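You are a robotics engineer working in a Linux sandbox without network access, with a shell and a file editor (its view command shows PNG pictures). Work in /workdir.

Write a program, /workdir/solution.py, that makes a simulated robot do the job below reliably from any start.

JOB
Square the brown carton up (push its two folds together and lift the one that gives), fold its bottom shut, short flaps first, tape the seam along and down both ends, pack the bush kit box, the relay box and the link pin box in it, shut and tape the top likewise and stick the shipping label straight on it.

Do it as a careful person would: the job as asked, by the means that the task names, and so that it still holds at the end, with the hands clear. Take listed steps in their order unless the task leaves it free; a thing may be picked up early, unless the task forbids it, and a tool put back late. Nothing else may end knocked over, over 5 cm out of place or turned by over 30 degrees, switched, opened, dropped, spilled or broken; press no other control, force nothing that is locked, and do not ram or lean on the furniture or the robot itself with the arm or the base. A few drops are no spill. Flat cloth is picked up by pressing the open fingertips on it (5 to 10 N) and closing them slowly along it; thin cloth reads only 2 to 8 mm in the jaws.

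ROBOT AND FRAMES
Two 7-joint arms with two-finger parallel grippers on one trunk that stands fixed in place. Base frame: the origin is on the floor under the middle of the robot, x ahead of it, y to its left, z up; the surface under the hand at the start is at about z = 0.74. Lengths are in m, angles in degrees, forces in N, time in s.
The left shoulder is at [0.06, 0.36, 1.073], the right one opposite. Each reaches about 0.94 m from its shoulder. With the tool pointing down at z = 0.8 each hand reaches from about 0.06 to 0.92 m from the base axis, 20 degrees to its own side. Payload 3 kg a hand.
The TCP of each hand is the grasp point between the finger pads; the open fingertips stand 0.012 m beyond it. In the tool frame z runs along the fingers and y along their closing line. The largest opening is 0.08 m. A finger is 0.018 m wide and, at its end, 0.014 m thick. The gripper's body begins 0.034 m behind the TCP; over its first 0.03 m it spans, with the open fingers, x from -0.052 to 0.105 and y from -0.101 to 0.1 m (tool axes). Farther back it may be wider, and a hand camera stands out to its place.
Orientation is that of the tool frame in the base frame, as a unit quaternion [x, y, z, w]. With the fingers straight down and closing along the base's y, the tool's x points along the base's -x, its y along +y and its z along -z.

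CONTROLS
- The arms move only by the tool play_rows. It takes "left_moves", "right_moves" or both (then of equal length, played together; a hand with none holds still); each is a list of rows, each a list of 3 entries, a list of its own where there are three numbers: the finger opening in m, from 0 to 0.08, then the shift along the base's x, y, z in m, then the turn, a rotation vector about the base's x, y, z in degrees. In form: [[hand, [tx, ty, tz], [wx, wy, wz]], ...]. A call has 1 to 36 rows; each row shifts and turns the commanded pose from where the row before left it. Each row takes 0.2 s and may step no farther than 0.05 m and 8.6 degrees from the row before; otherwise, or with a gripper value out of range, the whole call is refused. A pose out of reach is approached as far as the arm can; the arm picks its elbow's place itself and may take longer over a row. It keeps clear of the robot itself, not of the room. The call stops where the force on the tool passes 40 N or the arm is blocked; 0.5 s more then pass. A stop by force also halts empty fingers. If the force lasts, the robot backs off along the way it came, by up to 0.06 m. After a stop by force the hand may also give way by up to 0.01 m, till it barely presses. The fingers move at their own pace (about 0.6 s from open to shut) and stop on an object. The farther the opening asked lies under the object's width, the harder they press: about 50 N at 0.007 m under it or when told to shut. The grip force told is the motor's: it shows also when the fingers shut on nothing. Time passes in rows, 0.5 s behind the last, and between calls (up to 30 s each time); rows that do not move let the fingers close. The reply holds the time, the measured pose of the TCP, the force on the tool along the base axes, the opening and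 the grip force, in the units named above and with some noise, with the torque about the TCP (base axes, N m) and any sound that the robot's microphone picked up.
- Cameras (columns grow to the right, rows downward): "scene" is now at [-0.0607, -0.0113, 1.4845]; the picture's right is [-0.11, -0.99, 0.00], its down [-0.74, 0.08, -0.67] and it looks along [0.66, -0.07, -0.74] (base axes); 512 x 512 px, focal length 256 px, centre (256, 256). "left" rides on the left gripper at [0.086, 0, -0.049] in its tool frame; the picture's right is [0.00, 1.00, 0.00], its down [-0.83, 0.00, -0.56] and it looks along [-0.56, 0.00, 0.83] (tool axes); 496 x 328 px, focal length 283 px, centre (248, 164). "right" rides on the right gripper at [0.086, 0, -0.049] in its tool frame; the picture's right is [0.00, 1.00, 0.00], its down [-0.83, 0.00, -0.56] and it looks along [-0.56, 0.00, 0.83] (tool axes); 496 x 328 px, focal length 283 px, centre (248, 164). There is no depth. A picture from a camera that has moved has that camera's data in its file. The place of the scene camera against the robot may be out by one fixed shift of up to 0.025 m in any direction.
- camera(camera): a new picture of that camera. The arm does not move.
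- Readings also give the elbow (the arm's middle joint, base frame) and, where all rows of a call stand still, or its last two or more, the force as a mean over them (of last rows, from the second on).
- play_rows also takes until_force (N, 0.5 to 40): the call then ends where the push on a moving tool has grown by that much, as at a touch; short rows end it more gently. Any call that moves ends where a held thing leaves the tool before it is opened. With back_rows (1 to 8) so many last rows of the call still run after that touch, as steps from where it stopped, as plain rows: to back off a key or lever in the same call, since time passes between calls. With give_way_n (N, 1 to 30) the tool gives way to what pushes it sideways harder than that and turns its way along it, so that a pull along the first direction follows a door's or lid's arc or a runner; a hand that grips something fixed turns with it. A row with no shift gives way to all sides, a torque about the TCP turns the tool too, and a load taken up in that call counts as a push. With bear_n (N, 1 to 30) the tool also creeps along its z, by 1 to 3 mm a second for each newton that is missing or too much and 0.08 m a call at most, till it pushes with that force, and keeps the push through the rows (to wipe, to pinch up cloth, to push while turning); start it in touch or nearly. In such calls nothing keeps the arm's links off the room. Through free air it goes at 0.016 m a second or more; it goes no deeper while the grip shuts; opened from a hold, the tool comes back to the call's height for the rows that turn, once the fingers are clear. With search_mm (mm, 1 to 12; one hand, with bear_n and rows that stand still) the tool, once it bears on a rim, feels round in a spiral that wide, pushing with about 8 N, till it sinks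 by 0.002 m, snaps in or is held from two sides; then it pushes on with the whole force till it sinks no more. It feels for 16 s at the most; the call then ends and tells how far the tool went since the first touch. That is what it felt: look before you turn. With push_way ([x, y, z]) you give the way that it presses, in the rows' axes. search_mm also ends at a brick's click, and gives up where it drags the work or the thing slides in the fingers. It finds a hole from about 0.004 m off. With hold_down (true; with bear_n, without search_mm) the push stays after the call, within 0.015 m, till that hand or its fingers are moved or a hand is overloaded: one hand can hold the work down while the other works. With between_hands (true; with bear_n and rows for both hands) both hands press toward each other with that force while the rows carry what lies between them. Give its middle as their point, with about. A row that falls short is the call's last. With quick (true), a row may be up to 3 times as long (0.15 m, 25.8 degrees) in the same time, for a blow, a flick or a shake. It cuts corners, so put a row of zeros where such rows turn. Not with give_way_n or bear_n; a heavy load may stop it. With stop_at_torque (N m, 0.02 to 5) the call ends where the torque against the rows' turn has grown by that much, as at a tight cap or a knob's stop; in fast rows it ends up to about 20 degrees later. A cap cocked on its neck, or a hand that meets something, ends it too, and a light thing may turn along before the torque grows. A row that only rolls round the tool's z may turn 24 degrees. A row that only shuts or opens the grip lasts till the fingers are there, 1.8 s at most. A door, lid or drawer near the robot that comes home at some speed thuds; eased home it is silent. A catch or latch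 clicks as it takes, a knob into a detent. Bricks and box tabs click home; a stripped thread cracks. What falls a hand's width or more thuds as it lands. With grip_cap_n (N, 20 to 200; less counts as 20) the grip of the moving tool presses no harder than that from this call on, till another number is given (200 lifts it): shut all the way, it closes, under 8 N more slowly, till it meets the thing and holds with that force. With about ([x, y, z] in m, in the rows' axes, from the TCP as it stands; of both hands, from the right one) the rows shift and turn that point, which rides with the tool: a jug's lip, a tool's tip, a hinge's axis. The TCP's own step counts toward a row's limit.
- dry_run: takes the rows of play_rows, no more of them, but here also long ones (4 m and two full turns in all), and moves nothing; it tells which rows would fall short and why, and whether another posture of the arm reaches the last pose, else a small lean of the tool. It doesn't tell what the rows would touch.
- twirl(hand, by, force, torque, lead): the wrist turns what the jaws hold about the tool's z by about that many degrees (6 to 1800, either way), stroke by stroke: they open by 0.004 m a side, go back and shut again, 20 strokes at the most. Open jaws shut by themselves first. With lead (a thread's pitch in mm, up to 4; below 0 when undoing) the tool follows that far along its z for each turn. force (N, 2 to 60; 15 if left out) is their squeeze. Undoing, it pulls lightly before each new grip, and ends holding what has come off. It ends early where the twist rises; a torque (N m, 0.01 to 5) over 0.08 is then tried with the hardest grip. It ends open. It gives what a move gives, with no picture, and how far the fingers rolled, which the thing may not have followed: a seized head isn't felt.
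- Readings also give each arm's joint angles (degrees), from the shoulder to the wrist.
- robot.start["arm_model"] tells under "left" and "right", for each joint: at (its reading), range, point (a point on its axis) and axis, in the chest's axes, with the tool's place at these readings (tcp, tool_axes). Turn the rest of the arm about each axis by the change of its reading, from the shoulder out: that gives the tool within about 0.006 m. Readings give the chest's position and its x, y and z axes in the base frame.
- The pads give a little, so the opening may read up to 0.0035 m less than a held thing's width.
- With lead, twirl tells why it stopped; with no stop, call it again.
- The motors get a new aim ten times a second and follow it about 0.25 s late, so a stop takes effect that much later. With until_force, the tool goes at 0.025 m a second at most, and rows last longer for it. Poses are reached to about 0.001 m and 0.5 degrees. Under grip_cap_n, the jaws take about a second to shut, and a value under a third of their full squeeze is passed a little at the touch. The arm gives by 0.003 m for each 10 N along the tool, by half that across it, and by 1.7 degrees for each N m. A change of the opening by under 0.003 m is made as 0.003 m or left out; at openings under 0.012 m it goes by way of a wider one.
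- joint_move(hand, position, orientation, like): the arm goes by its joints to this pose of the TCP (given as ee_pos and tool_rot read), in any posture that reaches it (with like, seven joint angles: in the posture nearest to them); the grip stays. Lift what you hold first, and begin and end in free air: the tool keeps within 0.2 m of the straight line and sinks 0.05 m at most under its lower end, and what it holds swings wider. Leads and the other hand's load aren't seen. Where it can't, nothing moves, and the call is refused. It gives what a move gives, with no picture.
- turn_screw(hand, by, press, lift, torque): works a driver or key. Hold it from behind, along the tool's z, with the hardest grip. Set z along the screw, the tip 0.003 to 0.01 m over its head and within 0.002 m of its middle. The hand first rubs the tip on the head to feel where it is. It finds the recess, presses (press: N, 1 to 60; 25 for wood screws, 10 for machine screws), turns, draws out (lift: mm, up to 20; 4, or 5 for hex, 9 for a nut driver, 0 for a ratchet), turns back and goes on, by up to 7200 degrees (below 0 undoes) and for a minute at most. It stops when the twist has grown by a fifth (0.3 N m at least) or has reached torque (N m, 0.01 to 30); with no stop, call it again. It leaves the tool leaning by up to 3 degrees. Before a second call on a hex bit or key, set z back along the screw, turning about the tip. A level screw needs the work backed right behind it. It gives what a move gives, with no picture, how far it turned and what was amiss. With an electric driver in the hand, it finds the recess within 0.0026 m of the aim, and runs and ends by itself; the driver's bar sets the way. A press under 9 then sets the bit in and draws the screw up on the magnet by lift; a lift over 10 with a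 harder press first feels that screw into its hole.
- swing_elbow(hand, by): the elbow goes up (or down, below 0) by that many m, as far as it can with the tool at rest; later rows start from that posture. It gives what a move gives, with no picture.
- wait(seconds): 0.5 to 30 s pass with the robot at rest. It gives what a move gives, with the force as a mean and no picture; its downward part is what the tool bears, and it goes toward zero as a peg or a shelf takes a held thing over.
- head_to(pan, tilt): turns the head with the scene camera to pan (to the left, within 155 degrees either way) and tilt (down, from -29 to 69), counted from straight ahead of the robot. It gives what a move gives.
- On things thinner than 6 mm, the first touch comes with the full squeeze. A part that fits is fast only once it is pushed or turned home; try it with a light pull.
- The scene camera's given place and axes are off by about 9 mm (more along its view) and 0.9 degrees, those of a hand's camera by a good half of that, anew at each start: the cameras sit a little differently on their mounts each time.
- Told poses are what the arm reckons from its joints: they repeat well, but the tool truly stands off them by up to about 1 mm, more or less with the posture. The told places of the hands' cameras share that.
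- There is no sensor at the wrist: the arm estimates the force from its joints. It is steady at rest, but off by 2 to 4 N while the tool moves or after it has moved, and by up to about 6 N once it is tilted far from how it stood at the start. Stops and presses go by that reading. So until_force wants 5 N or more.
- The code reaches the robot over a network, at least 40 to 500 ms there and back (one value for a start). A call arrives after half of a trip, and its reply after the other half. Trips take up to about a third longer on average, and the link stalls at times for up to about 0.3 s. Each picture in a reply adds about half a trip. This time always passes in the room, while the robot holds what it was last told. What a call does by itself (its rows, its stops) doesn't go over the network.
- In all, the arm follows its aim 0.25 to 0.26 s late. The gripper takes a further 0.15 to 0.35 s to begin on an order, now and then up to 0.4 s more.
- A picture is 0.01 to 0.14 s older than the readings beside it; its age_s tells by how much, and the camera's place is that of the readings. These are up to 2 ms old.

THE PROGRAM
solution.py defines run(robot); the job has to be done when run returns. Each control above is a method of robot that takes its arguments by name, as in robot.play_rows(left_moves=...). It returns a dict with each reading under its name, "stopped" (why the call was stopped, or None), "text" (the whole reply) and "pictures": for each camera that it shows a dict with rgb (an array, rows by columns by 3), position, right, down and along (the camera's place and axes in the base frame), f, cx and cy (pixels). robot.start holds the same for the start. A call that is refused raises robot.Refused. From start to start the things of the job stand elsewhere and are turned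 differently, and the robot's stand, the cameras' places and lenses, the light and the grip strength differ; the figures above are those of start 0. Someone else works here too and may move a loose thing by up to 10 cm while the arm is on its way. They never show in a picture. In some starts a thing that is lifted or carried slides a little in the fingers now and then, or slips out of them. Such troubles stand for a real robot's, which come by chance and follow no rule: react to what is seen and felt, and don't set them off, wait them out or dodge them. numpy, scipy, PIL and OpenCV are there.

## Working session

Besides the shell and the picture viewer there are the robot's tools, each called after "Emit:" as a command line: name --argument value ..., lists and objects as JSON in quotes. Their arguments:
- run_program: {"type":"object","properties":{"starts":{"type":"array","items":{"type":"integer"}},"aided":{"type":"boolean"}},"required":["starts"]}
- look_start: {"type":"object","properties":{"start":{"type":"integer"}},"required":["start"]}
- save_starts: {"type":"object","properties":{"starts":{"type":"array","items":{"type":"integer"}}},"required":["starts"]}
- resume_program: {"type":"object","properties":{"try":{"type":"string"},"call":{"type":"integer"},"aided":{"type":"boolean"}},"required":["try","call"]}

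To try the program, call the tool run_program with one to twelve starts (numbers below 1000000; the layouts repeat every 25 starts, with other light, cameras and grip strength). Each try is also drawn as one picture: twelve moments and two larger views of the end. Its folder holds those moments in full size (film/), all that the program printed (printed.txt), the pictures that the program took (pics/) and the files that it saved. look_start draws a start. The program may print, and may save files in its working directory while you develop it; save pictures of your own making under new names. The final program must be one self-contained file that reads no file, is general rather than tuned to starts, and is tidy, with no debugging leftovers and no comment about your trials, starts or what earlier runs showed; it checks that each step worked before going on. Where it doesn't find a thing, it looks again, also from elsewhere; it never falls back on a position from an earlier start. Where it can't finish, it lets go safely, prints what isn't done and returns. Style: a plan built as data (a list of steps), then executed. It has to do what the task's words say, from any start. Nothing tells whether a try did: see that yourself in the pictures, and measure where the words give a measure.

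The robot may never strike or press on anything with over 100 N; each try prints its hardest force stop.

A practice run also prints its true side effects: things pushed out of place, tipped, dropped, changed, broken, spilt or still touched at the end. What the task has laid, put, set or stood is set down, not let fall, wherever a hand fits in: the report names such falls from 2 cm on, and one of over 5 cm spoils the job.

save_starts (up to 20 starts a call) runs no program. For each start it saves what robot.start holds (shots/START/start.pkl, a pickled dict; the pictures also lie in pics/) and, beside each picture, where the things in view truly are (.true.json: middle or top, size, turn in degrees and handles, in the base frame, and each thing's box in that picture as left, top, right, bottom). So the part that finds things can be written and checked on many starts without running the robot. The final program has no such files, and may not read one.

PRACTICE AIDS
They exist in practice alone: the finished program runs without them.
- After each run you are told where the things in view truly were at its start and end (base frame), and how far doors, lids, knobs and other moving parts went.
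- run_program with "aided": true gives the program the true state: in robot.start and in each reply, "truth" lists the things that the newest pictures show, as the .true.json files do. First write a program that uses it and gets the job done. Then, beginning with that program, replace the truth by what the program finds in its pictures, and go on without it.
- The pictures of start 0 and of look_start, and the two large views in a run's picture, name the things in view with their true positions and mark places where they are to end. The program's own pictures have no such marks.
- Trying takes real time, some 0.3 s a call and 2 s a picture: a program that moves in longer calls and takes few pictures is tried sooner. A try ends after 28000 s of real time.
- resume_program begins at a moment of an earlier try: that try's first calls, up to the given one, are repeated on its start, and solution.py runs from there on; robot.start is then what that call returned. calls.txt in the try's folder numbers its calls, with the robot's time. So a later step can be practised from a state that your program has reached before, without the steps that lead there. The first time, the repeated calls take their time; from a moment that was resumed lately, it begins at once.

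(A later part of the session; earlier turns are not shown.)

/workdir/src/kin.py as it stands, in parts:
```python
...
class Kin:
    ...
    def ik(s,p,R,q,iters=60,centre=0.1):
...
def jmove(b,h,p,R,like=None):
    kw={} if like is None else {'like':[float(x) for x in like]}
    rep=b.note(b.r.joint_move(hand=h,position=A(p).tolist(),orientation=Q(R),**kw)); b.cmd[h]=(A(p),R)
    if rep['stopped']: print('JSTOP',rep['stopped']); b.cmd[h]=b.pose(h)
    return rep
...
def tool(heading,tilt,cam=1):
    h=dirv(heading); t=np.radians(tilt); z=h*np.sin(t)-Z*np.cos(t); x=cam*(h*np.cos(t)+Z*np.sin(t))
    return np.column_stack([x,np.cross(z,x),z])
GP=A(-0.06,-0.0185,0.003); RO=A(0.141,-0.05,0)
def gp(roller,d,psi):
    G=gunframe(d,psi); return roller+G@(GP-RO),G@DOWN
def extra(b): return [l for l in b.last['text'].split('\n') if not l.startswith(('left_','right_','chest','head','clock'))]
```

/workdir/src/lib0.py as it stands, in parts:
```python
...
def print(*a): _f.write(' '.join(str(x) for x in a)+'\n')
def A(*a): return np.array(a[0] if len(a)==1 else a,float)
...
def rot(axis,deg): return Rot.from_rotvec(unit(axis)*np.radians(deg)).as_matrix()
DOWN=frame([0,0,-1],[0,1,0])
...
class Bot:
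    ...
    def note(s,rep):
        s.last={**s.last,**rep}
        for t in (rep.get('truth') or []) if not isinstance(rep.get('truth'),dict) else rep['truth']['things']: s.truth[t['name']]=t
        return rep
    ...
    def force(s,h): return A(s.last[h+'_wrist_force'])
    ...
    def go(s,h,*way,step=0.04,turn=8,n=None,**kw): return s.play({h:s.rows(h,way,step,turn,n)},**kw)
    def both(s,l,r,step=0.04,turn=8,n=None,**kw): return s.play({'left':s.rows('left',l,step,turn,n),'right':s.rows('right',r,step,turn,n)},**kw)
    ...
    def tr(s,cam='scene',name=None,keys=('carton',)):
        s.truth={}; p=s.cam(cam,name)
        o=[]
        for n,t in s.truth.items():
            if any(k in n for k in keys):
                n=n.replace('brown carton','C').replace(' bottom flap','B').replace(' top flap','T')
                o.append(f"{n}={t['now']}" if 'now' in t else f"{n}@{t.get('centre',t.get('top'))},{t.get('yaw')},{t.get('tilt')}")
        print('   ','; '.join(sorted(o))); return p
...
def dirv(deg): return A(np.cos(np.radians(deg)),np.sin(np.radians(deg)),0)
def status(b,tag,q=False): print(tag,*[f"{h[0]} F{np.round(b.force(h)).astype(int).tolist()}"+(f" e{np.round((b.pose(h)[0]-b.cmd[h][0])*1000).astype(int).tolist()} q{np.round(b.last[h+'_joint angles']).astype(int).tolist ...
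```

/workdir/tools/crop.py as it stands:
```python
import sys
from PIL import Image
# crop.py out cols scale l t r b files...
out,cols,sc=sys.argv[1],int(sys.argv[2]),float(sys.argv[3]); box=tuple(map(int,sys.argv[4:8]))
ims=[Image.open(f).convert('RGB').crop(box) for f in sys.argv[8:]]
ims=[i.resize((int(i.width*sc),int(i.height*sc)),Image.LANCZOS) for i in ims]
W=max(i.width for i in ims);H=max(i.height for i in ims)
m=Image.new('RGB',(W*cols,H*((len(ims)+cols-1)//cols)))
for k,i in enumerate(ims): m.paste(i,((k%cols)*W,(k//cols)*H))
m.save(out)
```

```bash
cd /workdir; cat > src/ex19.py <<'EOF'
def run(robot):
    b=Bot(robot); K={h:Kin(robot.start,h) for h in('left','right')}
    C=A(0.699,0.067,0.9195); d=dirv(25); n=dirv(115); KB=('bottom flap','left wall','tape','inside')
    b.both([(b.cmd['left'][0]+Z*0.06+n*0.02,None),(b.cmd['left'][0]+Z*0.18+n*0.08,None)],[(b.cmd['right'][0]+Z*0.06-n*0.02,None),(b.cmd['right'][0]+Z*0.18-n*0.08,None)],step=0.02)
    b.tr(name='rel',keys=KB)
    G=rot(Z,-4); c=A(0.818,0.395,0.769); p=c+G@GP; R=G@DOWN
    jmove(b,'left',p+Z*0.25,R,[10.9,-4.3,4.5,124.2,0.4,60.0,15.2])
    b.go('left',(p+Z*0.05,R,0.06)); b.go('left',(p,R),step=0.02); b.go('left',(p,R,0.0),n=5); b.go('left',(p+Z*0.3,R),step=0.03)
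    R=tool(80,45); tip=C+d*0.06
    jmove(b,'right',tip+Z*0.12-R[:,2]*0.012,R,[30,46,-4,82,86,46,64]); status(b,'r',1)
    b.go('right',(tip+Z*0.075-R[:,2]*0.012,R,0.08))
    b.ramp=True
    for h,g in((0.045,0.07),(0.025,0.05),(0.008,0.03),(0.002,0.02)):
        b.go('right',(tip+Z*h-R[:,2]*0.012,R,g),step=0.005); status(b,'h%g'%h); b.tr(name='h%d'%(h*1000),keys=KB)
    r0=C-d*(0.1125+0.0125+0.02)-Z*0.05
    p2,R2=gp(r0+Z*0.15,d,-30); q,e=K['left'].ik(p2,R2,np.radians([-10,13,29,120,114,58,50])); print(np.degrees(q).round(),e)
    jmove(b,'left',p2,R2,np.degrees(q)); b.go('left',gp(r0,d,-30)); b.note(robot.wait(seconds=1)); status(b,'near',1); b.tr(name='near',keys=KB+('gun',))
EOF
cat src/lib0.py src/kin.py src/ex19.py > solution.py
```

```text
(no output)
```

Emit:
resume_program --try "027_start0" --call 78 --aided true

```text
start 0: the program crashed; ended at 128 s after 18 calls; force stops 0; side effects: parcel back bottom is still touched; parcel front bottom is still touched; parcel gun is still touched; picture: runs/028_start0/film.png
truly, at the start (base frame, m): bush kit box middle [0.807, -0.333, 0.758], turned 5.0 degrees; brown carton inside top [0.671, 0.071, 0.818], turned -97.0 degrees; relay box middle [0.65, 0.245, 0.758], turned -128.0 degrees; link pin box middle [0.824, 0.265, 0.755], turned -10.0 degrees; shipping label middle [0.933, -0.275, 0.815], turned -71.0 degrees; brown carton back bottom flap middle [0.609, -0.072, 0.751], turned to 0.0 degrees (shut 90.0, open 0.0); brown carton back wall middle [0.697, -0.083, 0.751], turned to 178.0 degrees (shut 90.0, open 0.0); brown carton left bottom flap middle [0.635, 0.111, 0.748], turned to 0.0 degrees (shut 90.0, open 0.0); brown carton back top flap middle [0.785, -0.094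, 0.751], turned to 0.0 degrees (shut 90.0, open 0.0); brown carton front bottom flap middle [0.627, 0.076, 0.742], turned to 0.0 degrees (shut 90.0, open 0.0); brown carton left wall middle [0.719, 0.101, 0.748], turned to 2.0 degrees (shut 90.0, open 0.0); brown carton left top flap middle [0.804, 0.09, 0.748], turned to 0.0 degrees (shut 90.0, open 0.0); brown carton front top flap middle [0.803, 0.055, 0.742], turned to 0.0 degrees (shut 90.0, open 0.0); label feeder middle [0.958, -0.266, 0.777], turned -71.0 degrees; red tape gun middle [0.818, 0.395, 0.769], turned -4.0 degrees
truly, at the end (base frame, m): brown carton middle [0.686, 0.157, 0.866], turned -170.0 degrees; brown carton inside top [0.699, 0.081, 0.911], turned -170.0 degrees; relay box middle [0.65, 0.245, 0.758], turned -128.0 degrees; link pin box middle [0.824, 0.265, 0.755], turned -10.0 degrees; shipping label middle [0.933, -0.275, 0.815], turned -71.0 degrees; brown carton left bottom flap middle [0.768, 0.095, 0.913], turned to 89.7 degrees (shut 90.0, open 0.0); brown carton back bottom flap middle [0.699, 0.042, 0.918], turned to 89.0 degrees (shut 90.0, open 0.0); brown carton front bottom flap middle [0.692, 0.119, 0.918], turned to 89.0 degrees (shut 90.0, open 0.0); red tape gun middle [0.818, 0.393, 1.069], turned -4.0 degrees; brown carton left wall middle [0.806, 0.1, 0.866], turned to 87.4 degrees (shut 90.0, open 0.0); brown carton back wall middle [0.706, 0.005, 0.866], turned to 92.6 degrees (shut 90.0, open 0.0); brown carton right bottom flap middle [0.623, 0.067, 0.913], turned to 89.7 degrees (shut 90.0, open 0.0); brown carton right wall middle [0.586, 0.061, 0.866], turned to 87.4 degrees (shut 90.0, open 0.0); brown carton right top flap middle [0.586, 0.062, 0.782],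 turned to 0.0 degrees (shut 90.0, open 0.0); carton leaflet middle [1.053, 0.04, 0.873], turned -87.0 degrees; label feeder middle [0.958, -0.266, 0.777], turned -71.0 degrees
truly, parts that move: brown carton back bottom flap turns from 90 (shut) to 0 (open) degrees: 0 at the start, -1.4 to 89 on the way, 89 at the end; brown carton back wall turns from 90 (shut) to 0 (open) degrees: 178 at the start, 89.8 to 178 on the way, 92.6 at the end; brown carton left bottom flap turns from 90 (shut) to 0 (open) degrees: 0 at the start, 0 to 89.7 on the way, 89.7 at the end; brown carton back top flap turns from 90 (shut) to 0 (open) degrees: 0 at the start, 0 to 0 on the way, 0 at the end; brown carton front bottom flap turns from 90 (shut) to 0 (open) degrees: 0 at the start, 0 to 89 on the way, 89 at the end; brown carton left wall turns from 90 (shut) to 0 (open) degrees: 2 at the start, 2 to 90.2 on the way, 87.4 at the end; brown carton left top flap turns from 90 (shut) to 0 (open) degrees: 0 at the start, 0 to 0 on the way, 0 at the end; brown carton front top flap turns from 90 (shut) to 0 (open) degrees: 0 at the start, -1.3 to 4.4 on the way, 2.5 at the end
Traceback (most recent call last):
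  File "solution.py", line 128, in run
    jmove(b,'left',p2,R2,np.degrees(q)); b.go('left',gp(r0,d,-30)); b.note(robot.wait(seconds=1)); status(b,'near',1); b.tr(name='near',keys=KB+('gun',))
    ~~~~~^^^^^^^^^^^^^^^^^^^^^^^^^^^^^^
  File "solution.py", line 99, in jmove
    rep=b.note(b.r.joint_move(hand=h,position=A(p).tolist(),orientation=Q(R),**kw)); b.cmd[h]=(A(p),R)
               ~~~~~~~~~~~~~~^^^^^^^^^^^^^^^^^^^^^^^^^^^^^^^^^^^^^^^^^^^^^^^^^^^^^
Refused: it found no way there; nothing moved
```

```bash
cd /workdir; W=400 tools/L; d=$(ls -d runs/*/ | tail -1); tail -1 $d/calls.txt; python3 tools/crop.py view/a.png 3 1.6 90 90 420 330 $d/rel.png $d/h45.png $d/h25.png $d/h8.png $d/h2.png $d/near.png
```

```text
/workdir/runs/028_start0/
    C backB=41.7; C frontB=41.8; C left wall=89.9; C leftB=86.1; C rightB=86.1
r l F[-1, 0, -6] e[0, 0, 0] q[1, 27, -4, 80, 2, 72, -7]; r F[-2, 0, -3] e[0, 0, 0] q[46, 44, -28, 71, 69, 57, 94];
h0.045 l F[0, 0, -6] r F[-4, 0, 13]
    C backB=45.2; C frontB=45.4; C left wall=89.9; C leftB=86.5; C rightB=86.5; red tape gun@[0.818, 0.393, 1.069],-4.0,0
h0.025 l F[0, 0, -6] r F[-1, 0, 3]
    C backB=69.7; C frontB=71.2; C inside@[0.696, 0.083, 0.911],-171.0,None; C left wall=89.8; C leftB=88.5; C rightB=88.4; red tape gun@[0.818, 0.393, 1.069],-4.0,0
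h0.008 l F[0, 0, -6] r F[-3, -1, 6]
    C backB=83.9; C frontB=84.7; C inside@[0.7, 0.082, 0.911],-170.0,None; C left wall=87.4; C leftB=89.6; C rightB=89.5; red tape gun@[0.818, 0.393, 1.069],-4.0,0
h0.002 l F[0, 0, -6] r F[-1, 2, 6]
    C backB=88.9; C frontB=88.9; C inside@[0.699, 0.081, 0.911],-170.0,None; C left wall=87.4; C leftB=89.7; C rightB=89.7; red tape gun@[0.818, 0.393, 1.069],-4.0,0
[  8. -20.  32. 142. 143.  46.   9.] 6.592144787537677e-07
95 127.9 s cameraTraceback (most recent call last):
  File "/workdir/tools/crop.py", line 5, in <module>
    ims=[Image.open(f).convert('RGB').crop(box) for f in sys.argv[8:]]
         ~~~~~~~~~~^^^
    fp = builtins.open(filename, "rb")
FileNotFoundError: [Errno 2] No such file or directory: 'runs/028_start0//near.png'
```

View /workdir/view/a.png

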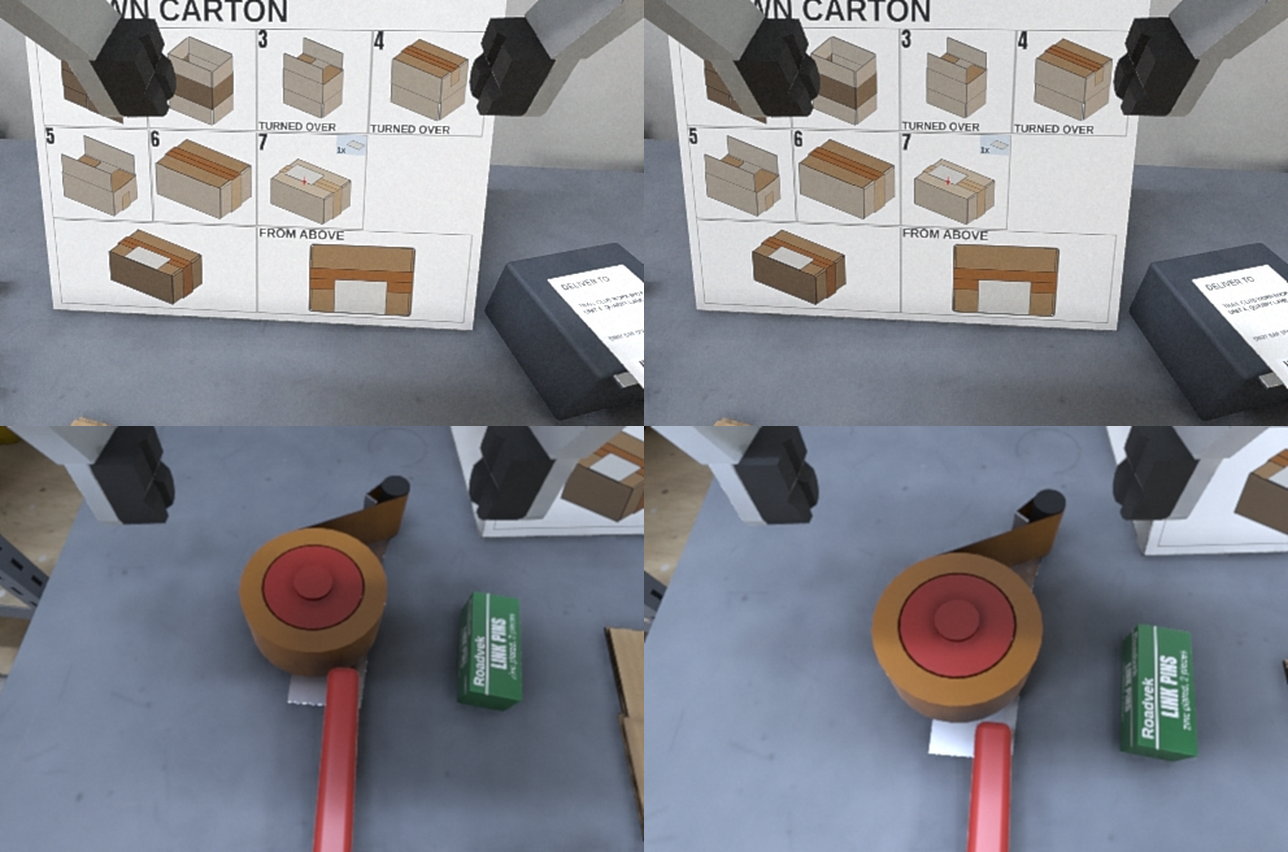

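```bash
cd /workdir; cat > src/ex20.py <<'EOF'
def run(robot):
    b=Bot(robot)
    C=A(0.699,0.081,0.9195); d=dirv(9); n=dirv(99); KB=('tape','inside','back bottom','front bottom')
    b.go('right',(b.cmd['right'][0]-Z*0.004,None,0.02))
    r0=C-d*(0.1125+0.0125+0.02)-Z*0.05
    p2,R2=gp(r0+Z*0.1,d,-10)
    b.go('left',(p2+n*0.15,R2)); status(b,'a',1); b.go('left',gp(r0+n*0.02,d,-10)); b.go('left',gp(r0,d,-10)); b.note(robot.wait(seconds=1)); status(b,'near',1); b.tr(name='near',keys=KB+('gun',))
    print([ (k,t) for k,t in b.truth.items() if 'gun' in k])
    for k in range(8):
        b.go('left',gp(r0+d*(0.012+0.003*k),d,-10),(None,None),(None,None)); status(b,'in%d'%k); print(extra(b),b.last['left_ft_torque'])
        if -b.force('left')@d>5: break
    r=r0+d*(0.012+0.003*k); b.tr(name='in',keys=KB)
    for k in range(3):
        b.go('left',gp(r+Z*0.015*(k+1),d,-10),step=0.005); status(b,'up%d'%k); print(extra(b),b.last['left_ft_torque']); b.tr(name='up%d'%k,keys=KB)
EOF
cat src/lib0.py src/kin.py src/ex20.py > solution.py
```

```text
(no output)
```

Emit:
resume_program --try "028_start0" --call 95 --aided true

```text
start 0: the program ran to its end; ended at 149 s after 18 calls; force stops 0; side effects: parcel back bottom is still touched; parcel front bottom is still touched; parcel gun is still touched; picture: runs/029_start0/film.png
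truly, at the start (base frame, m): bush kit box middle [0.807, -0.333, 0.758], turned 5.0 degrees; brown carton inside top [0.671, 0.071, 0.818], turned -97.0 degrees; relay box middle [0.65, 0.245, 0.758], turned -128.0 degrees; link pin box middle [0.824, 0.265, 0.755], turned -10.0 degrees; shipping label middle [0.933, -0.275, 0.815], turned -71.0 degrees; brown carton back bottom flap middle [0.609, -0.072, 0.751], turned to 0.0 degrees (shut 90.0, open 0.0); brown carton back wall middle [0.697, -0.083, 0.751], turned to 178.0 degrees (shut 90.0, open 0.0); brown carton left bottom flap middle [0.635, 0.111, 0.748], turned to 0.0 degrees (shut 90.0, open 0.0); brown carton back top flap middle [0.785, -0.094, 0.751], turned to 0.0 degrees (shut 90.0, open 0.0); brown carton front bottom flap middle [0.627, 0.076, 0.742], turned to 0.0 degrees (shut 90.0, open 0.0); brown carton left wall middle [0.719, 0.101, 0.748], turned to 2.0 degrees (shut 90.0, open 0.0); brown carton left top flap middle [0.804, 0.09, 0.748], turned to 0.0 degrees (shut 90.0, open 0.0); brown carton front top flap middle [0.803, 0.055, 0.742], turned to 0.0 degrees (shut 90.0, open 0.0); label feeder middle [0.958, -0.266, 0.777], turned -71.0 degrees; red tape gun middle [0.818, 0.395, 0.769], turned -4.0 degrees
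truly, at the end (base frame, m): brown carton middle [0.687, 0.157, 0.866], turned -168.0 degrees; brown carton inside top [0.704, 0.082, 0.911], turned -168.0 degrees; relay box middle [0.65, 0.245, 0.758], turned -128.0 degrees; link pin box middle [0.824, 0.265, 0.755], turned -10.0 degrees; brown carton left bottom flap middle [0.772, 0.098, 0.913], turned to 90.0 degrees (shut 90.0, open 0.0); brown carton back bottom flap middle [0.705, 0.043, 0.917], turned to 90.3 degrees (shut 90.0, open 0.0); brown carton front bottom flap middle [0.695, 0.12, 0.917], turned to 90.3 degrees (shut 90.0, open 0.0); red tape gun middle [0.506, 0.049, 1.044], turned 8.0 degrees; brown carton left wall middle [0.81, 0.105, 0.866], turned to 87.4 degrees (shut 90.0, open 0.0); brown carton right wall middle [0.591, 0.058, 0.866], turned to 87.4 degrees (shut 90.0, open 0.0); brown carton right top flap middle [0.591, 0.058, 0.782], turned to 0.0 degrees (shut 90.0, open 0.0); carton leaflet middle [1.053, 0.04, 0.873], turned -87.0 degrees; label feeder middle [0.958, -0.266, 0.777], turned -71.0 degrees
truly, parts that move: brown carton back bottom flap turns from 90 (shut) to 0 (open) degrees: 0 at the start, 0 to 90.3 on the way, 90.3 at the end; brown carton back wall turns from 90 (shut) to 0 (open) degrees: 178 at the start, 90 to 178 on the way, 92.6 at the end; brown carton left bottom flap turns from 90 (shut) to 0 (open) degrees: 0 at the start, 0 to 90 on the way, 90 at the end; brown carton back top flap turns from 90 (shut) to 0 (open) degrees: 0 at the start, 0 to 0 on the way, 0 at the end; brown carton front bottom flap turns from 90 (shut) to 0 (open) degrees: 0 at the start, 0 to 90.3 on the way, 90.3 at the end; brown carton left wall turns from 90 (shut) to 0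 (open) degrees: 2 at the start, 2 to 87.4 on the way, 87.4 at the end; brown carton left top flap turns from 90 (shut) to 0 (open) degrees: 0 at the start, 0 to 0 on the way, 0 at the end; brown carton front top flap turns from 90 (shut) to 0 (open) degrees: 0 at the start, 0 to 3.8 on the way, 0.5 at the end
```

```bash
cd /workdir; W=400 tools/L; d=$(ls -d runs/*/ | tail -1); tail -1 $d/calls.txt; python3 tools/crop.py view/a.png 2 2.2 110 90 400 330 $d/near.png $d/in.png $d/up0.png $d/up2.png
```

```text
/workdir/runs/029_start0/
a l F[-1, 2, -7] e[0, -1, 0] q[-5, -22, -1, 151, 92, 88, 40]; r F[-1, 0, 10] e[0, 0, 2] q[43, 52, -22, 72, 75, 50, 85];
near l F[0, 2, -7] e[1, 0, 0] q[6, -2, 12, 145, 112, 75, 24]; r F[-2, 0, 10] e[0, 0, 2] q[43, 52, -22, 72, 75, 50, 85];
    C backB=90.3; C frontB=90.3; red tape gun@[0.485, 0.047, 0.999],7.0,90
[('red tape gun', {'name': 'red tape gun', 'centre': [0.485, 0.047, 0.999], 'size': [0.307, 0.125, 0.058], 'yaw': 7.0, 'tilt': 90, 'foot_top_z': [0.836, 1.161], 'handles': [[0.485, 0.047, 1.094]]})]
in0 l F[0, 2, -7] r F[-2, 0, 9]
["left joints allow a turn about the tool's z of: [230.0, -90.0]"] [-0.45, -0.17, 0.17]
in1 l F[-1, 2, -7] r F[-1, 0, 9]
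["left joints allow a turn about the tool's z of: [230.0, -90.0]"] [-0.42, -0.11, 0.19]
in2 l F[-3, 1, -7] r F[-2, 0, 9]
["left joints allow a turn about the tool's z of: [230.0, -90.0]"] [-0.45, 0.21, 0.23]
in3 l F[-5, 1, -6] r F[-1, 0, 9]
["left joints allow a turn about the tool's z of: [230.0, -90.0]"] [-0.5, 0.51, 0.27]
in4 l F[-6, 1, -7] r F[-2, 0, 9]
["left joints allow a turn about the tool's z of: [230.0, -90.0]"] [-0.46, 0.63, 0.32]
    C backB=90.3; C frontB=90.3; red tape gun@[0.506, 0.05, 0.999],8.0,90
SOUND ['heard: rip']
up0 l F[-4, 1, -8] r F[-2, 1, 9]
["left joints allow a turn about the tool's z of: [230.0, -90.0]", 'heard: rip'] [-0.58, 0.49, 0.22]
    C backB=90.3; C frontB=90.3; red tape gun@[0.506, 0.05, 1.013],7.0,90
SOUND ['heard: rip']
up1 l F[-5, 2, -8] r F[-2, 0, 9]
["left joints allow a turn about the tool's z of: [230.0, -90.0]", 'heard: rip'] [-0.59, 0.61, 0.24]
    C backB=90.3; C frontB=90.3; red tape gun@[0.506, 0.049, 1.028],8.0,90
SOUND ['heard: rip']
up2 l F[-4, 1, -9] r F[-2, 1, 9]
["left joints allow a turn about the tool's z of: [240.0, -80.0]", 'heard: rip'] [-0.6, 0.46, 0.23]
    C backB=90.3; C frontB=90.3; red tape gun@[0.506, 0.049, 1.044],8.0,90
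113 148.5 s camera
```

View /workdir/view/a.png

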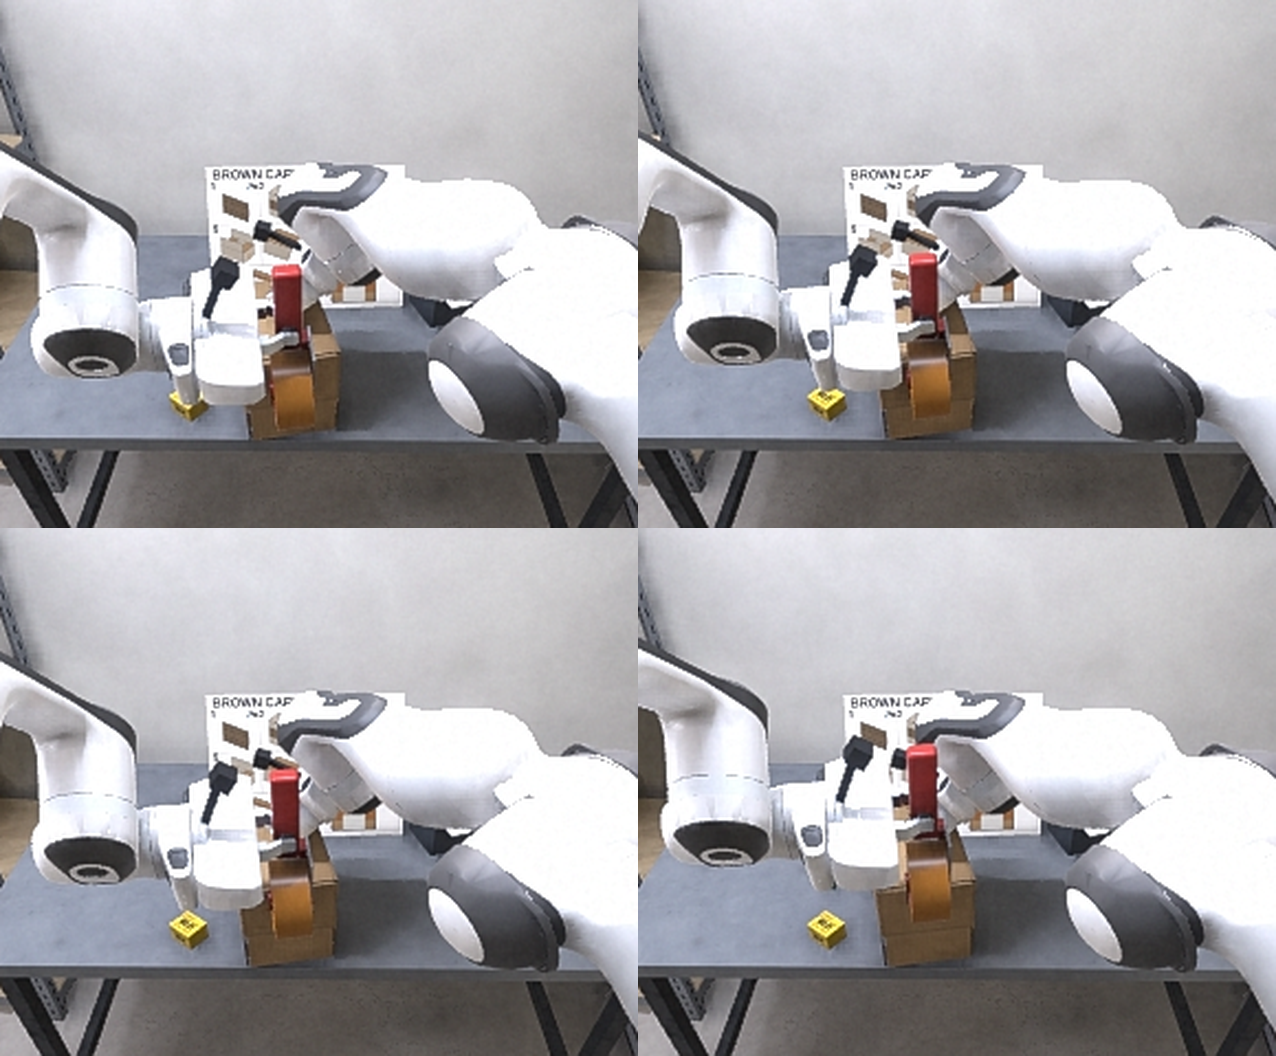

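```bash
cd /workdir; cat > src/ex21.py <<'EOF'
def run(robot):
    b=Bot(robot)
    C=A(0.703,0.082,0.9185); d=dirv(10); n=dirv(100); KB=('tape','inside','back bottom','front bottom')
    def to(tag,s,h,psi,look=False,**kw):
        b.go('left',gp(C+d*s+Z*h,d,psi),**{'step':0.005,'turn':3,**kw})
        print(tag,'s%.3f h%.3f psi%d'%(s,h,psi),'Fl d%.1f z%.1f Tn%.2f; Fr d%.1f z%.1f'%(b.force('left')@d,b.force('left')[2],A(b.last['left_ft_torque'])@n,b.force('right')@d,b.force('right')[2]),np.round(b.last['left_joint angles']).astype(int).tolist())
        if look: b.tr(name=tag,keys=KB)
    for a in (0,30,60,90):
        t=np.radians(a); to('c%d'%a,-0.1125-0.0105*np.cos(t),0.0105*np.sin(t),-10)
    to('t1',-0.09,0.009,-10); to('t2',-0.065,0.009,-10,True)
    b.go('right',(b.cmd['right'][0]+Z*0.02,None),step=0.005); b.tr(name='lift',keys=KB)
    b.go('right',(b.cmd['right'][0]+Z*0.06-n*0.15,None)); b.tr(name='off',keys=KB)
    to('t3',-0.03,0.009,-5,True); to('t4',0.03,0.009,10,True); to('t5',0.09,0.009,25,True)
EOF
cat src/lib0.py src/kin.py src/ex21.py > solution.py
```

```text
(no output)
```

Emit:
resume_program --try "029_start0" --call 113 --aided true

```text
start 0: the program ran to its end; ended at 174 s after 17 calls; force stops 0; side effects: parcel gun is still touched; picture: runs/030_start0/film.png
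truly, at the start (base frame, m): bush kit box middle [0.807, -0.333, 0.758], turned 5.0 degrees; brown carton inside top [0.671, 0.071, 0.818], turned -97.0 degrees; relay box middle [0.65, 0.245, 0.758], turned -128.0 degrees; link pin box middle [0.824, 0.265, 0.755], turned -10.0 degrees; shipping label middle [0.933, -0.275, 0.815], turned -71.0 degrees; brown carton back bottom flap middle [0.609, -0.072, 0.751], turned to 0.0 degrees (shut 90.0, open 0.0); brown carton back wall middle [0.697, -0.083, 0.751], turned to 178.0 degrees (shut 90.0, open 0.0); brown carton left bottom flap middle [0.635, 0.111, 0.748], turned to 0.0 degrees (shut 90.0, open 0.0); brown carton back top flap middle [0.785, -0.094, 0.751], turned to 0.0 degrees (shut 90.0, open 0.0); brown carton front bottom flap middle [0.627, 0.076, 0.742], turned to 0.0 degrees (shut 90.0, open 0.0); brown carton left wall middle [0.719, 0.101, 0.748], turned to 2.0 degrees (shut 90.0, open 0.0); brown carton left top flap middle [0.804, 0.09, 0.748], turned to 0.0 degrees (shut 90.0, open 0.0); brown carton front top flap middle [0.803, 0.055, 0.742], turned to 0.0 degrees (shut 90.0, open 0.0); label feeder middle [0.958, -0.266, 0.777], turned -71.0 degrees; red tape gun middle [0.818, 0.395, 0.769], turned -4.0 degrees
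truly, at the end (base frame, m): brown carton middle [0.689, 0.158, 0.866], turned -168.0 degrees; bush kit box middle [0.807, -0.333, 0.758], turned 5.0 degrees; brown carton inside top [0.706, 0.083, 0.911], turned -168.0 degrees; relay box middle [0.65, 0.245, 0.758], turned -128.0 degrees; link pin box middle [0.824, 0.265, 0.755], turned -10.0 degrees; shipping label middle [0.933, -0.275, 0.815], turned -71.0 degrees; red tape gun middle [0.807, 0.1, 1.08], turned -169.0 degrees; brown carton back bottom flap middle [0.707, 0.044, 0.917], turned to 90.3 degrees (shut 90.0, open 0.0); brown carton back wall middle [0.716, 0.007, 0.866], turned to 92.6 degrees (shut 90.0, open 0.0); brown carton left bottom flap middle [0.774, 0.1, 0.913], turned to 90.0 degrees (shut 90.0, open 0.0); brown carton right bottom flap middle [0.631, 0.065, 0.913], turned to 90.0 degrees (shut 90.0, open 0.0); brown carton front bottom flap middle [0.697, 0.121, 0.917], turned to 90.3 degrees (shut 90.0, open 0.0); brown carton left wall middle [0.812, 0.106, 0.866], turned to 87.4 degrees (shut 90.0, open 0.0); brown carton back top flap middle [0.715, 0.007, 0.778], turned to 1.0 degrees (shut 90.0, open 0.0); brown carton right wall middle [0.593, 0.059, 0.866], turned to 87.4 degrees (shut 90.0, open 0.0); brown carton left top flap middle [0.812, 0.106, 0.782], turned to -0.0 degrees (shut 90.0, open 0.0)
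truly, parts that move: brown carton back bottom flap turns from 90 (shut) to 0 (open) degrees: 0 at the start, 0 to 90.3 on the way, 90.3 at the end; brown carton back wall turns from 90 (shut) to 0 (open) degrees: 178 at the start, 92.6 to 178 on the way, 92.6 at the end; brown carton left bottom flap turns from 90 (shut) to 0 (open) degrees: 0 at the start, 0 to 90 on the way, 90 at the end; brown carton back top flap turns from 90 (shut) to 0 (open) degrees: 0 at the start, 0 to 1 on the way, 1 at the end; brown carton front bottom flap turns from 90 (shut) to 0 (open) degrees: 0 at the start, 0 to 90.3 on the way, 90.3 at the end; brown carton left wall turns from 90 (shut) to 0 (open) degrees: 2 at the start, 2 to 87.4 on the way, 87.4 at the end; brown carton left top flap turns from 90 (shut) to 0 (open) degrees: 0 at the start, 0 to 0 on the way, -0 at the end; brown carton front top flap turns from 90 (shut) to 0 (open) degrees: 0 at the start, 0 to 1.3 on the way, 1.3 at the end
```

```bash
cd /workdir; W=400 tools/L; d=$(ls -d runs/*/ | tail -1); tail -1 $d/calls.txt; python3 tools/crop.py view/a.png 3 2.2 170 110 360 330 $d/t2.png $d/lift.png $d/off.png $d/t3.png $d/t4.png $d/t5.png
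```

```text
/workdir/runs/030_start0/
c0 s-0.123 h0.000 psi-10 Fl d-7.0 z-8.0 Tn1.00; Fr d0.3 z8.7 [6, -5, 11, 141, 111, 72, 32]
SOUND ['heard: rip']
c30 s-0.122 h0.005 psi-10 Fl d-5.2 z-6.1 Tn0.58; Fr d0.4 z8.6 [6, -6, 11, 140, 111, 72, 32]
c60 s-0.118 h0.009 psi-10 Fl d-6.8 z-5.2 Tn0.92; Fr d0.6 z8.6 [6, -5, 11, 140, 110, 72, 33]
c90 s-0.113 h0.011 psi-10 Fl d-1.3 z-2.6 Tn-0.25; Fr d-1.0 z8.2 [6, -5, 11, 139, 110, 72, 31]
SOUND ['heard: rip']
t1 s-0.090 h0.009 psi-10 Fl d-3.2 z2.9 Tn-0.51; Fr d-1.1 z8.7 [5, -2, 10, 135, 108, 72, 31]
SOUND ['heard: rip']
t2 s-0.065 h0.009 psi-10 Fl d-5.8 z4.6 Tn-0.14; Fr d1.8 z8.3 [4, 2, 10, 131, 106, 72, 33]
    C backB=90.3; C frontB=90.3; C inside@[0.706, 0.082, 0.911],-168.0,None; red tape gun@[0.569, 0.058, 1.059],10.0,90
    C backB=90.3; C frontB=90.3; C inside@[0.706, 0.082, 0.911],-168.0,None; red tape gun@[0.571, 0.059, 1.058],9.0,90
    C backB=90.3; C frontB=90.3; C inside@[0.706, 0.082, 0.911],-168.0,None; red tape gun@[0.571, 0.059, 1.058],9.0,90
SOUND ['heard: rip, rip']
t3 s-0.030 h0.009 psi-5 Fl d-2.4 z2.3 Tn-0.41; Fr d-1.9 z-3.6 [3, 9, 9, 121, 104, 72, 41]
    C backB=90.3; C frontB=90.3; C inside@[0.706, 0.083, 0.911],-168.0,None; red tape gun@[0.617, 0.067, 1.065],9.0,90
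SOUND ['heard: rip, rip, rip']
t4 s0.030 h0.009 psi10 Fl d-2.8 z4.6 Tn0.07; Fr d-2.9 z-3.4 [2, 25, 7, 98, 98, 73, 64]
    C backB=90.3; C frontB=90.3; C inside@[0.706, 0.083, 0.911],-168.0,None; red tape gun@[0.711, 0.084, 1.078],-169.0,90
SOUND ['heard: rip, rip, rip']
t5 s0.090 h0.009 psi25 Fl d-1.8 z4.6 Tn0.54; Fr d-3.2 z-3.3 [2, 47, 6, 65, 92, 74, 92]
    C backB=90.3; C frontB=90.3; C inside@[0.706, 0.083, 0.911],-168.0,None; red tape gun@[0.807, 0.1, 1.08],-169.0,90
130 174.4 s camera
```

View /workdir/view/a.png

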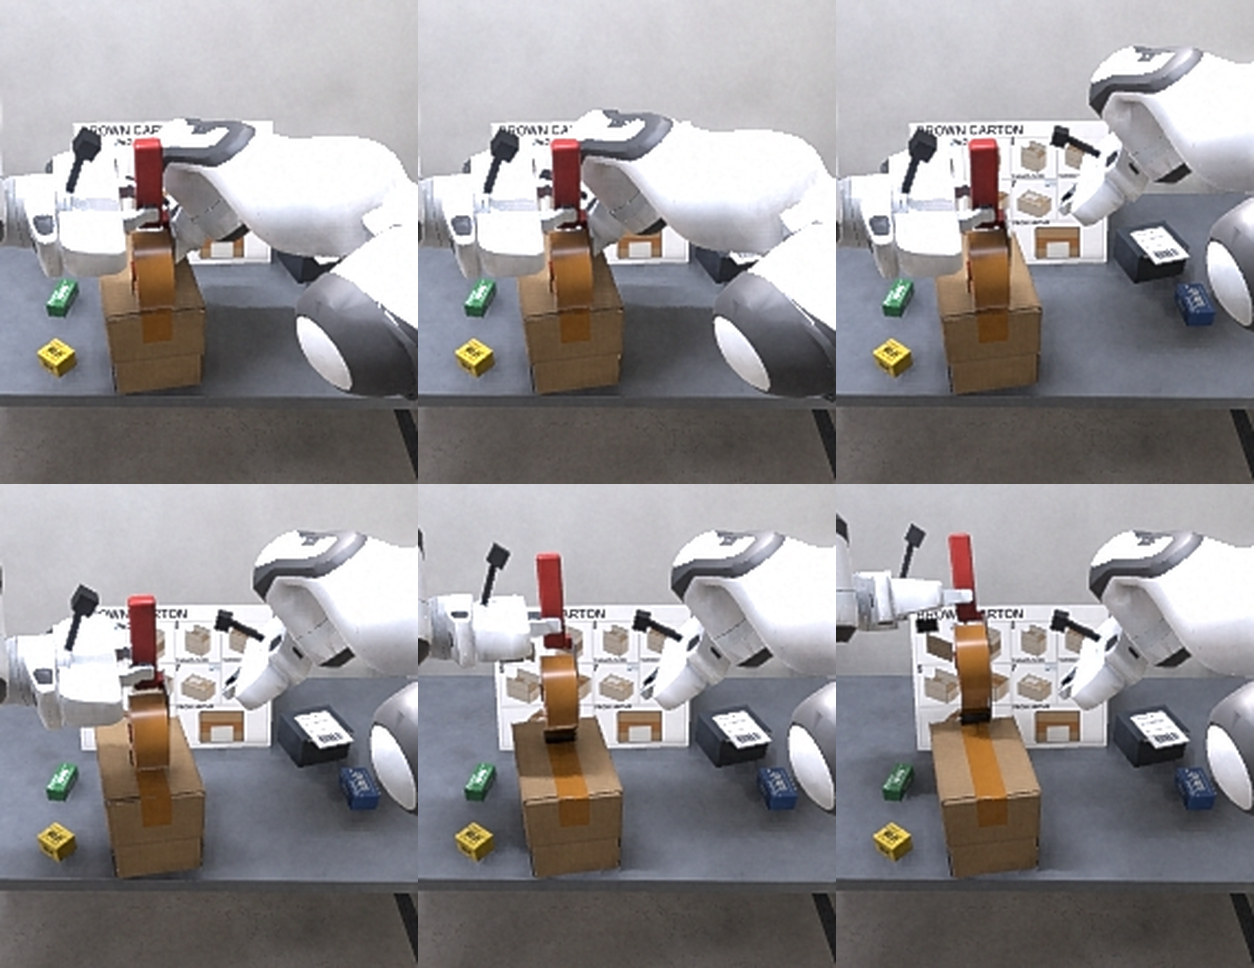

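```bash
cd /workdir; cat > src/ex22.py <<'EOF'
def run(robot):
    b=Bot(robot)
    C=A(0.7035,0.0825,0.9185); d=dirv(11); n=dirv(101); KB=('tape','inside')
    def to(tag,s,h,psi,look=False,**kw):
        b.go('left',gp(C+d*s+Z*h,d,psi),**{'step':0.005,'turn':3,**kw})
        print(tag,'s%.3f h%.3f psi%d'%(s,h,psi),'Fl d%.1f z%.1f Tn%.2f; Fr d%.1f z%.1f'%(b.force('left')@d,b.force('left')[2],A(b.last['left_ft_torque'])@n,b.force('right')@d,b.force('right')[2]),np.round(b.last['left_joint angles']).astype(int).tolist())
        if look: b.tr(name=tag,keys=KB)
    R=tool(101,45); tip=C-n*0.03-d*0.02
    b.go('right',(tip+Z*0.04-R[:,2]*0.012,R,0.06)); b.go('right',(tip+Z*0.001-R[:,2]*0.012,R,0.06),step=0.01); status(b,'hold',1)
    to('t',0.10,0.0135,25)
    b.both([(b.cmd['left'][0]-d*0.06,None)],[(b.cmd['right'][0]-d*0.06,None)],step=0.005); b.tr(name='drag',keys=KB)
    C=C-d*0.06
    to('t',0.10,0.009,35);to('t',0.1125,0.0095,48,True)
    for a in (30,60,90):
        t=np.radians(a); to('c%d'%a,0.1125+0.008*np.sin(t),0.0095*np.cos(t),48)
    for h in (0.015,0.03,0.05): to('w%d'%(h*1000),0.1125+0.006,-h,48,True)
EOF
cat src/lib0.py src/kin.py src/ex22.py > solution.py
```

```text
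(no output)
```

Emit:
resume_program --try "030_start0" --call 130 --aided true

```text
start 0: the program ran to its end; ended at 195 s after 17 calls; force stops 0; side effects: parcel back bottom is still touched; parcel gun is still touched; picture: runs/031_start0/film.png
truly, at the start (base frame, m): bush kit box middle [0.807, -0.333, 0.758], turned 5.0 degrees; brown carton inside top [0.671, 0.071, 0.818], turned -97.0 degrees; relay box middle [0.65, 0.245, 0.758], turned -128.0 degrees; link pin box middle [0.824, 0.265, 0.755], turned -10.0 degrees; shipping label middle [0.933, -0.275, 0.815], turned -71.0 degrees; brown carton back bottom flap middle [0.609, -0.072, 0.751], turned to 0.0 degrees (shut 90.0, open 0.0); brown carton back wall middle [0.697, -0.083, 0.751], turned to 178.0 degrees (shut 90.0, open 0.0); brown carton left bottom flap middle [0.635, 0.111, 0.748], turned to 0.0 degrees (shut 90.0, open 0.0); brown carton back top flap middle [0.785, -0.094, 0.751], turned to 0.0 degrees (shut 90.0, open 0.0); brown carton front bottom flap middle [0.627, 0.076, 0.742], turned to 0.0 degrees (shut 90.0, open 0.0); brown carton left wall middle [0.719, 0.101, 0.748], turned to 2.0 degrees (shut 90.0, open 0.0); brown carton left top flap middle [0.804, 0.09, 0.748], turned to 0.0 degrees (shut 90.0, open 0.0); brown carton front top flap middle [0.803, 0.055, 0.742], turned to 0.0 degrees (shut 90.0, open 0.0); label feeder middle [0.958, -0.266, 0.777], turned -71.0 degrees; red tape gun middle [0.818, 0.395, 0.769], turned -4.0 degrees
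truly, at the end (base frame, m): brown carton middle [0.689, 0.158, 0.866], turned -168.0 degrees; bush kit box middle [0.807, -0.333, 0.758], turned 5.0 degrees; brown carton inside top [0.706, 0.083, 0.911], turned -168.0 degrees; relay box middle [0.65, 0.245, 0.758], turned -128.0 degrees; link pin box middle [0.824, 0.265, 0.755], turned -10.0 degrees; shipping label middle [0.933, -0.275, 0.815], turned -71.0 degrees; brown carton right bottom flap middle [0.631, 0.065, 0.913], turned to 90.0 degrees (shut 90.0, open 0.0); brown carton back bottom flap middle [0.707, 0.044, 0.917], turned to 90.3 degrees (shut 90.0, open 0.0); brown carton right wall middle [0.593, 0.059, 0.866], turned to 87.4 degrees (shut 90.0, open 0.0); red tape gun middle [0.829, 0.107, 1.026], turned -169.0 degrees; brown carton front bottom flap middle [0.697, 0.121, 0.917], turned to 90.3 degrees (shut 90.0, open 0.0); brown carton right top flap middle [0.593, 0.059, 0.781], turned to 0.0 degrees (shut 90.0, open 0.0); carton leaflet middle [1.053, 0.04, 0.873], turned -87.0 degrees
truly, parts that move: brown carton back bottom flap turns from 90 (shut) to 0 (open) degrees: 0 at the start, 0 to 90.3 on the way, 90.3 at the end; brown carton back wall turns from 90 (shut) to 0 (open) degrees: 178 at the start, 178 to 178 on the way, 178 at the end; brown carton left bottom flap turns from 90 (shut) to 0 (open) degrees: 0 at the start, 0 to 90 on the way, 90 at the end; brown carton back top flap turns from 90 (shut) to 0 (open) degrees: 0 at the start, 0 to 0 on the way, 0 at the end; brown carton front bottom flap turns from 90 (shut) to 0 (open) degrees: 0 at the start, 0 to 90.3 on the way, 90.3 at the end; brown carton left wall turns from 90 (shut) to 0 (open) degrees: 2 at the start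, 2 to 87.4 on the way, 87.4 at the end; brown carton left top flap turns from 90 (shut) to 0 (open) degrees: 0 at the start, 0 to 0 on the way, 0 at the end; brown carton front top flap turns from 90 (shut) to 0 (open) degrees: 0 at the start, 0 to 0 on the way, 0 at the end
```

```bash
cd /workdir; W=400 tools/L; d=$(ls -d runs/*/ | tail -1); tail -1 $d/calls.txt; python3 tools/crop.py view/a.png 3 2.2 170 110 360 330 $d/drag.png $d/t.png $d/w50.png
```

```text
/workdir/runs/031_start0/
hold l F[-1, 3, 4] e[0, 0, 0] q[2, 47, 6, 65, 92, 74, 91]; r F[-4, 0, 7] e[0, 0, 5] q[41, 44, -23, 83, 70, 66, 66];
SOUND ['heard: rip']
t s0.100 h0.013 psi25 Fl d-1.7 z4.7 Tn0.59; Fr d-1.8 z7.2 [2, 48, 6, 63, 92, 73, 94]
SOUND ['heard: rip, rip']
    C inside@[0.706, 0.083, 0.911],-168.0,None; red tape gun@[0.759, 0.093, 1.08],-169.0,90
SOUND ['heard: rip']
t s0.100 h0.009 psi35 Fl d-0.6 z11.4 Tn1.03; Fr d-1.7 z9.9 [1, 43, 7, 73, 93, 73, 99]
SOUND ['heard: rip']
t s0.113 h0.009 psi48 Fl d-2.1 z3.0 Tn0.94; Fr d-2.1 z10.3 [1, 59, 6, 50, 90, 74, 119]
    C inside@[0.706, 0.083, 0.911],-168.0,None; red tape gun@[0.825, 0.106, 1.059],-169.0,90
c30 s0.117 h0.008 psi48 Fl d-3.2 z3.3 Tn1.21; Fr d-2.0 z10.1 [2, 61, 6, 48, 90, 74, 121]
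c60 s0.119 h0.005 psi48 Fl d-2.3 z6.0 Tn1.47; Fr d-2.0 z10.6 [2, 62, 6, 45, 90, 74, 121]
c90 s0.120 h0.000 psi48 Fl d-0.1 z7.7 Tn1.36; Fr d-2.0 z10.2 [2, 64, 6, 44, 90, 74, 121]
SOUND ['heard: rip']
w15 s0.119 h-0.015 psi48 Fl d2.7 z9.5 Tn1.73; Fr d-2.0 z10.1 [1, 63, 6, 46, 90, 74, 120]
    C inside@[0.706, 0.083, 0.911],-168.0,None; red tape gun@[0.829, 0.107, 1.047],-169.0,90
w30 s0.119 h-0.030 psi48 Fl d2.3 z9.8 Tn1.92; Fr d-2.0 z10.1 [1, 65, 7, 46, 90, 74, 120]
    C inside@[0.706, 0.083, 0.911],-168.0,None; red tape gun@[0.829, 0.107, 1.038],-169.0,90
SOUND ['heard: rip']
w50 s0.119 h-0.050 psi48 Fl d0.8 z11.4 Tn2.31; Fr d-2.0 z10.0 [1, 67, 7, 45, 90, 74, 119]
    C inside@[0.706, 0.083, 0.911],-168.0,None; red tape gun@[0.829, 0.107, 1.026],-169.0,90
147 195.3 s camera
```

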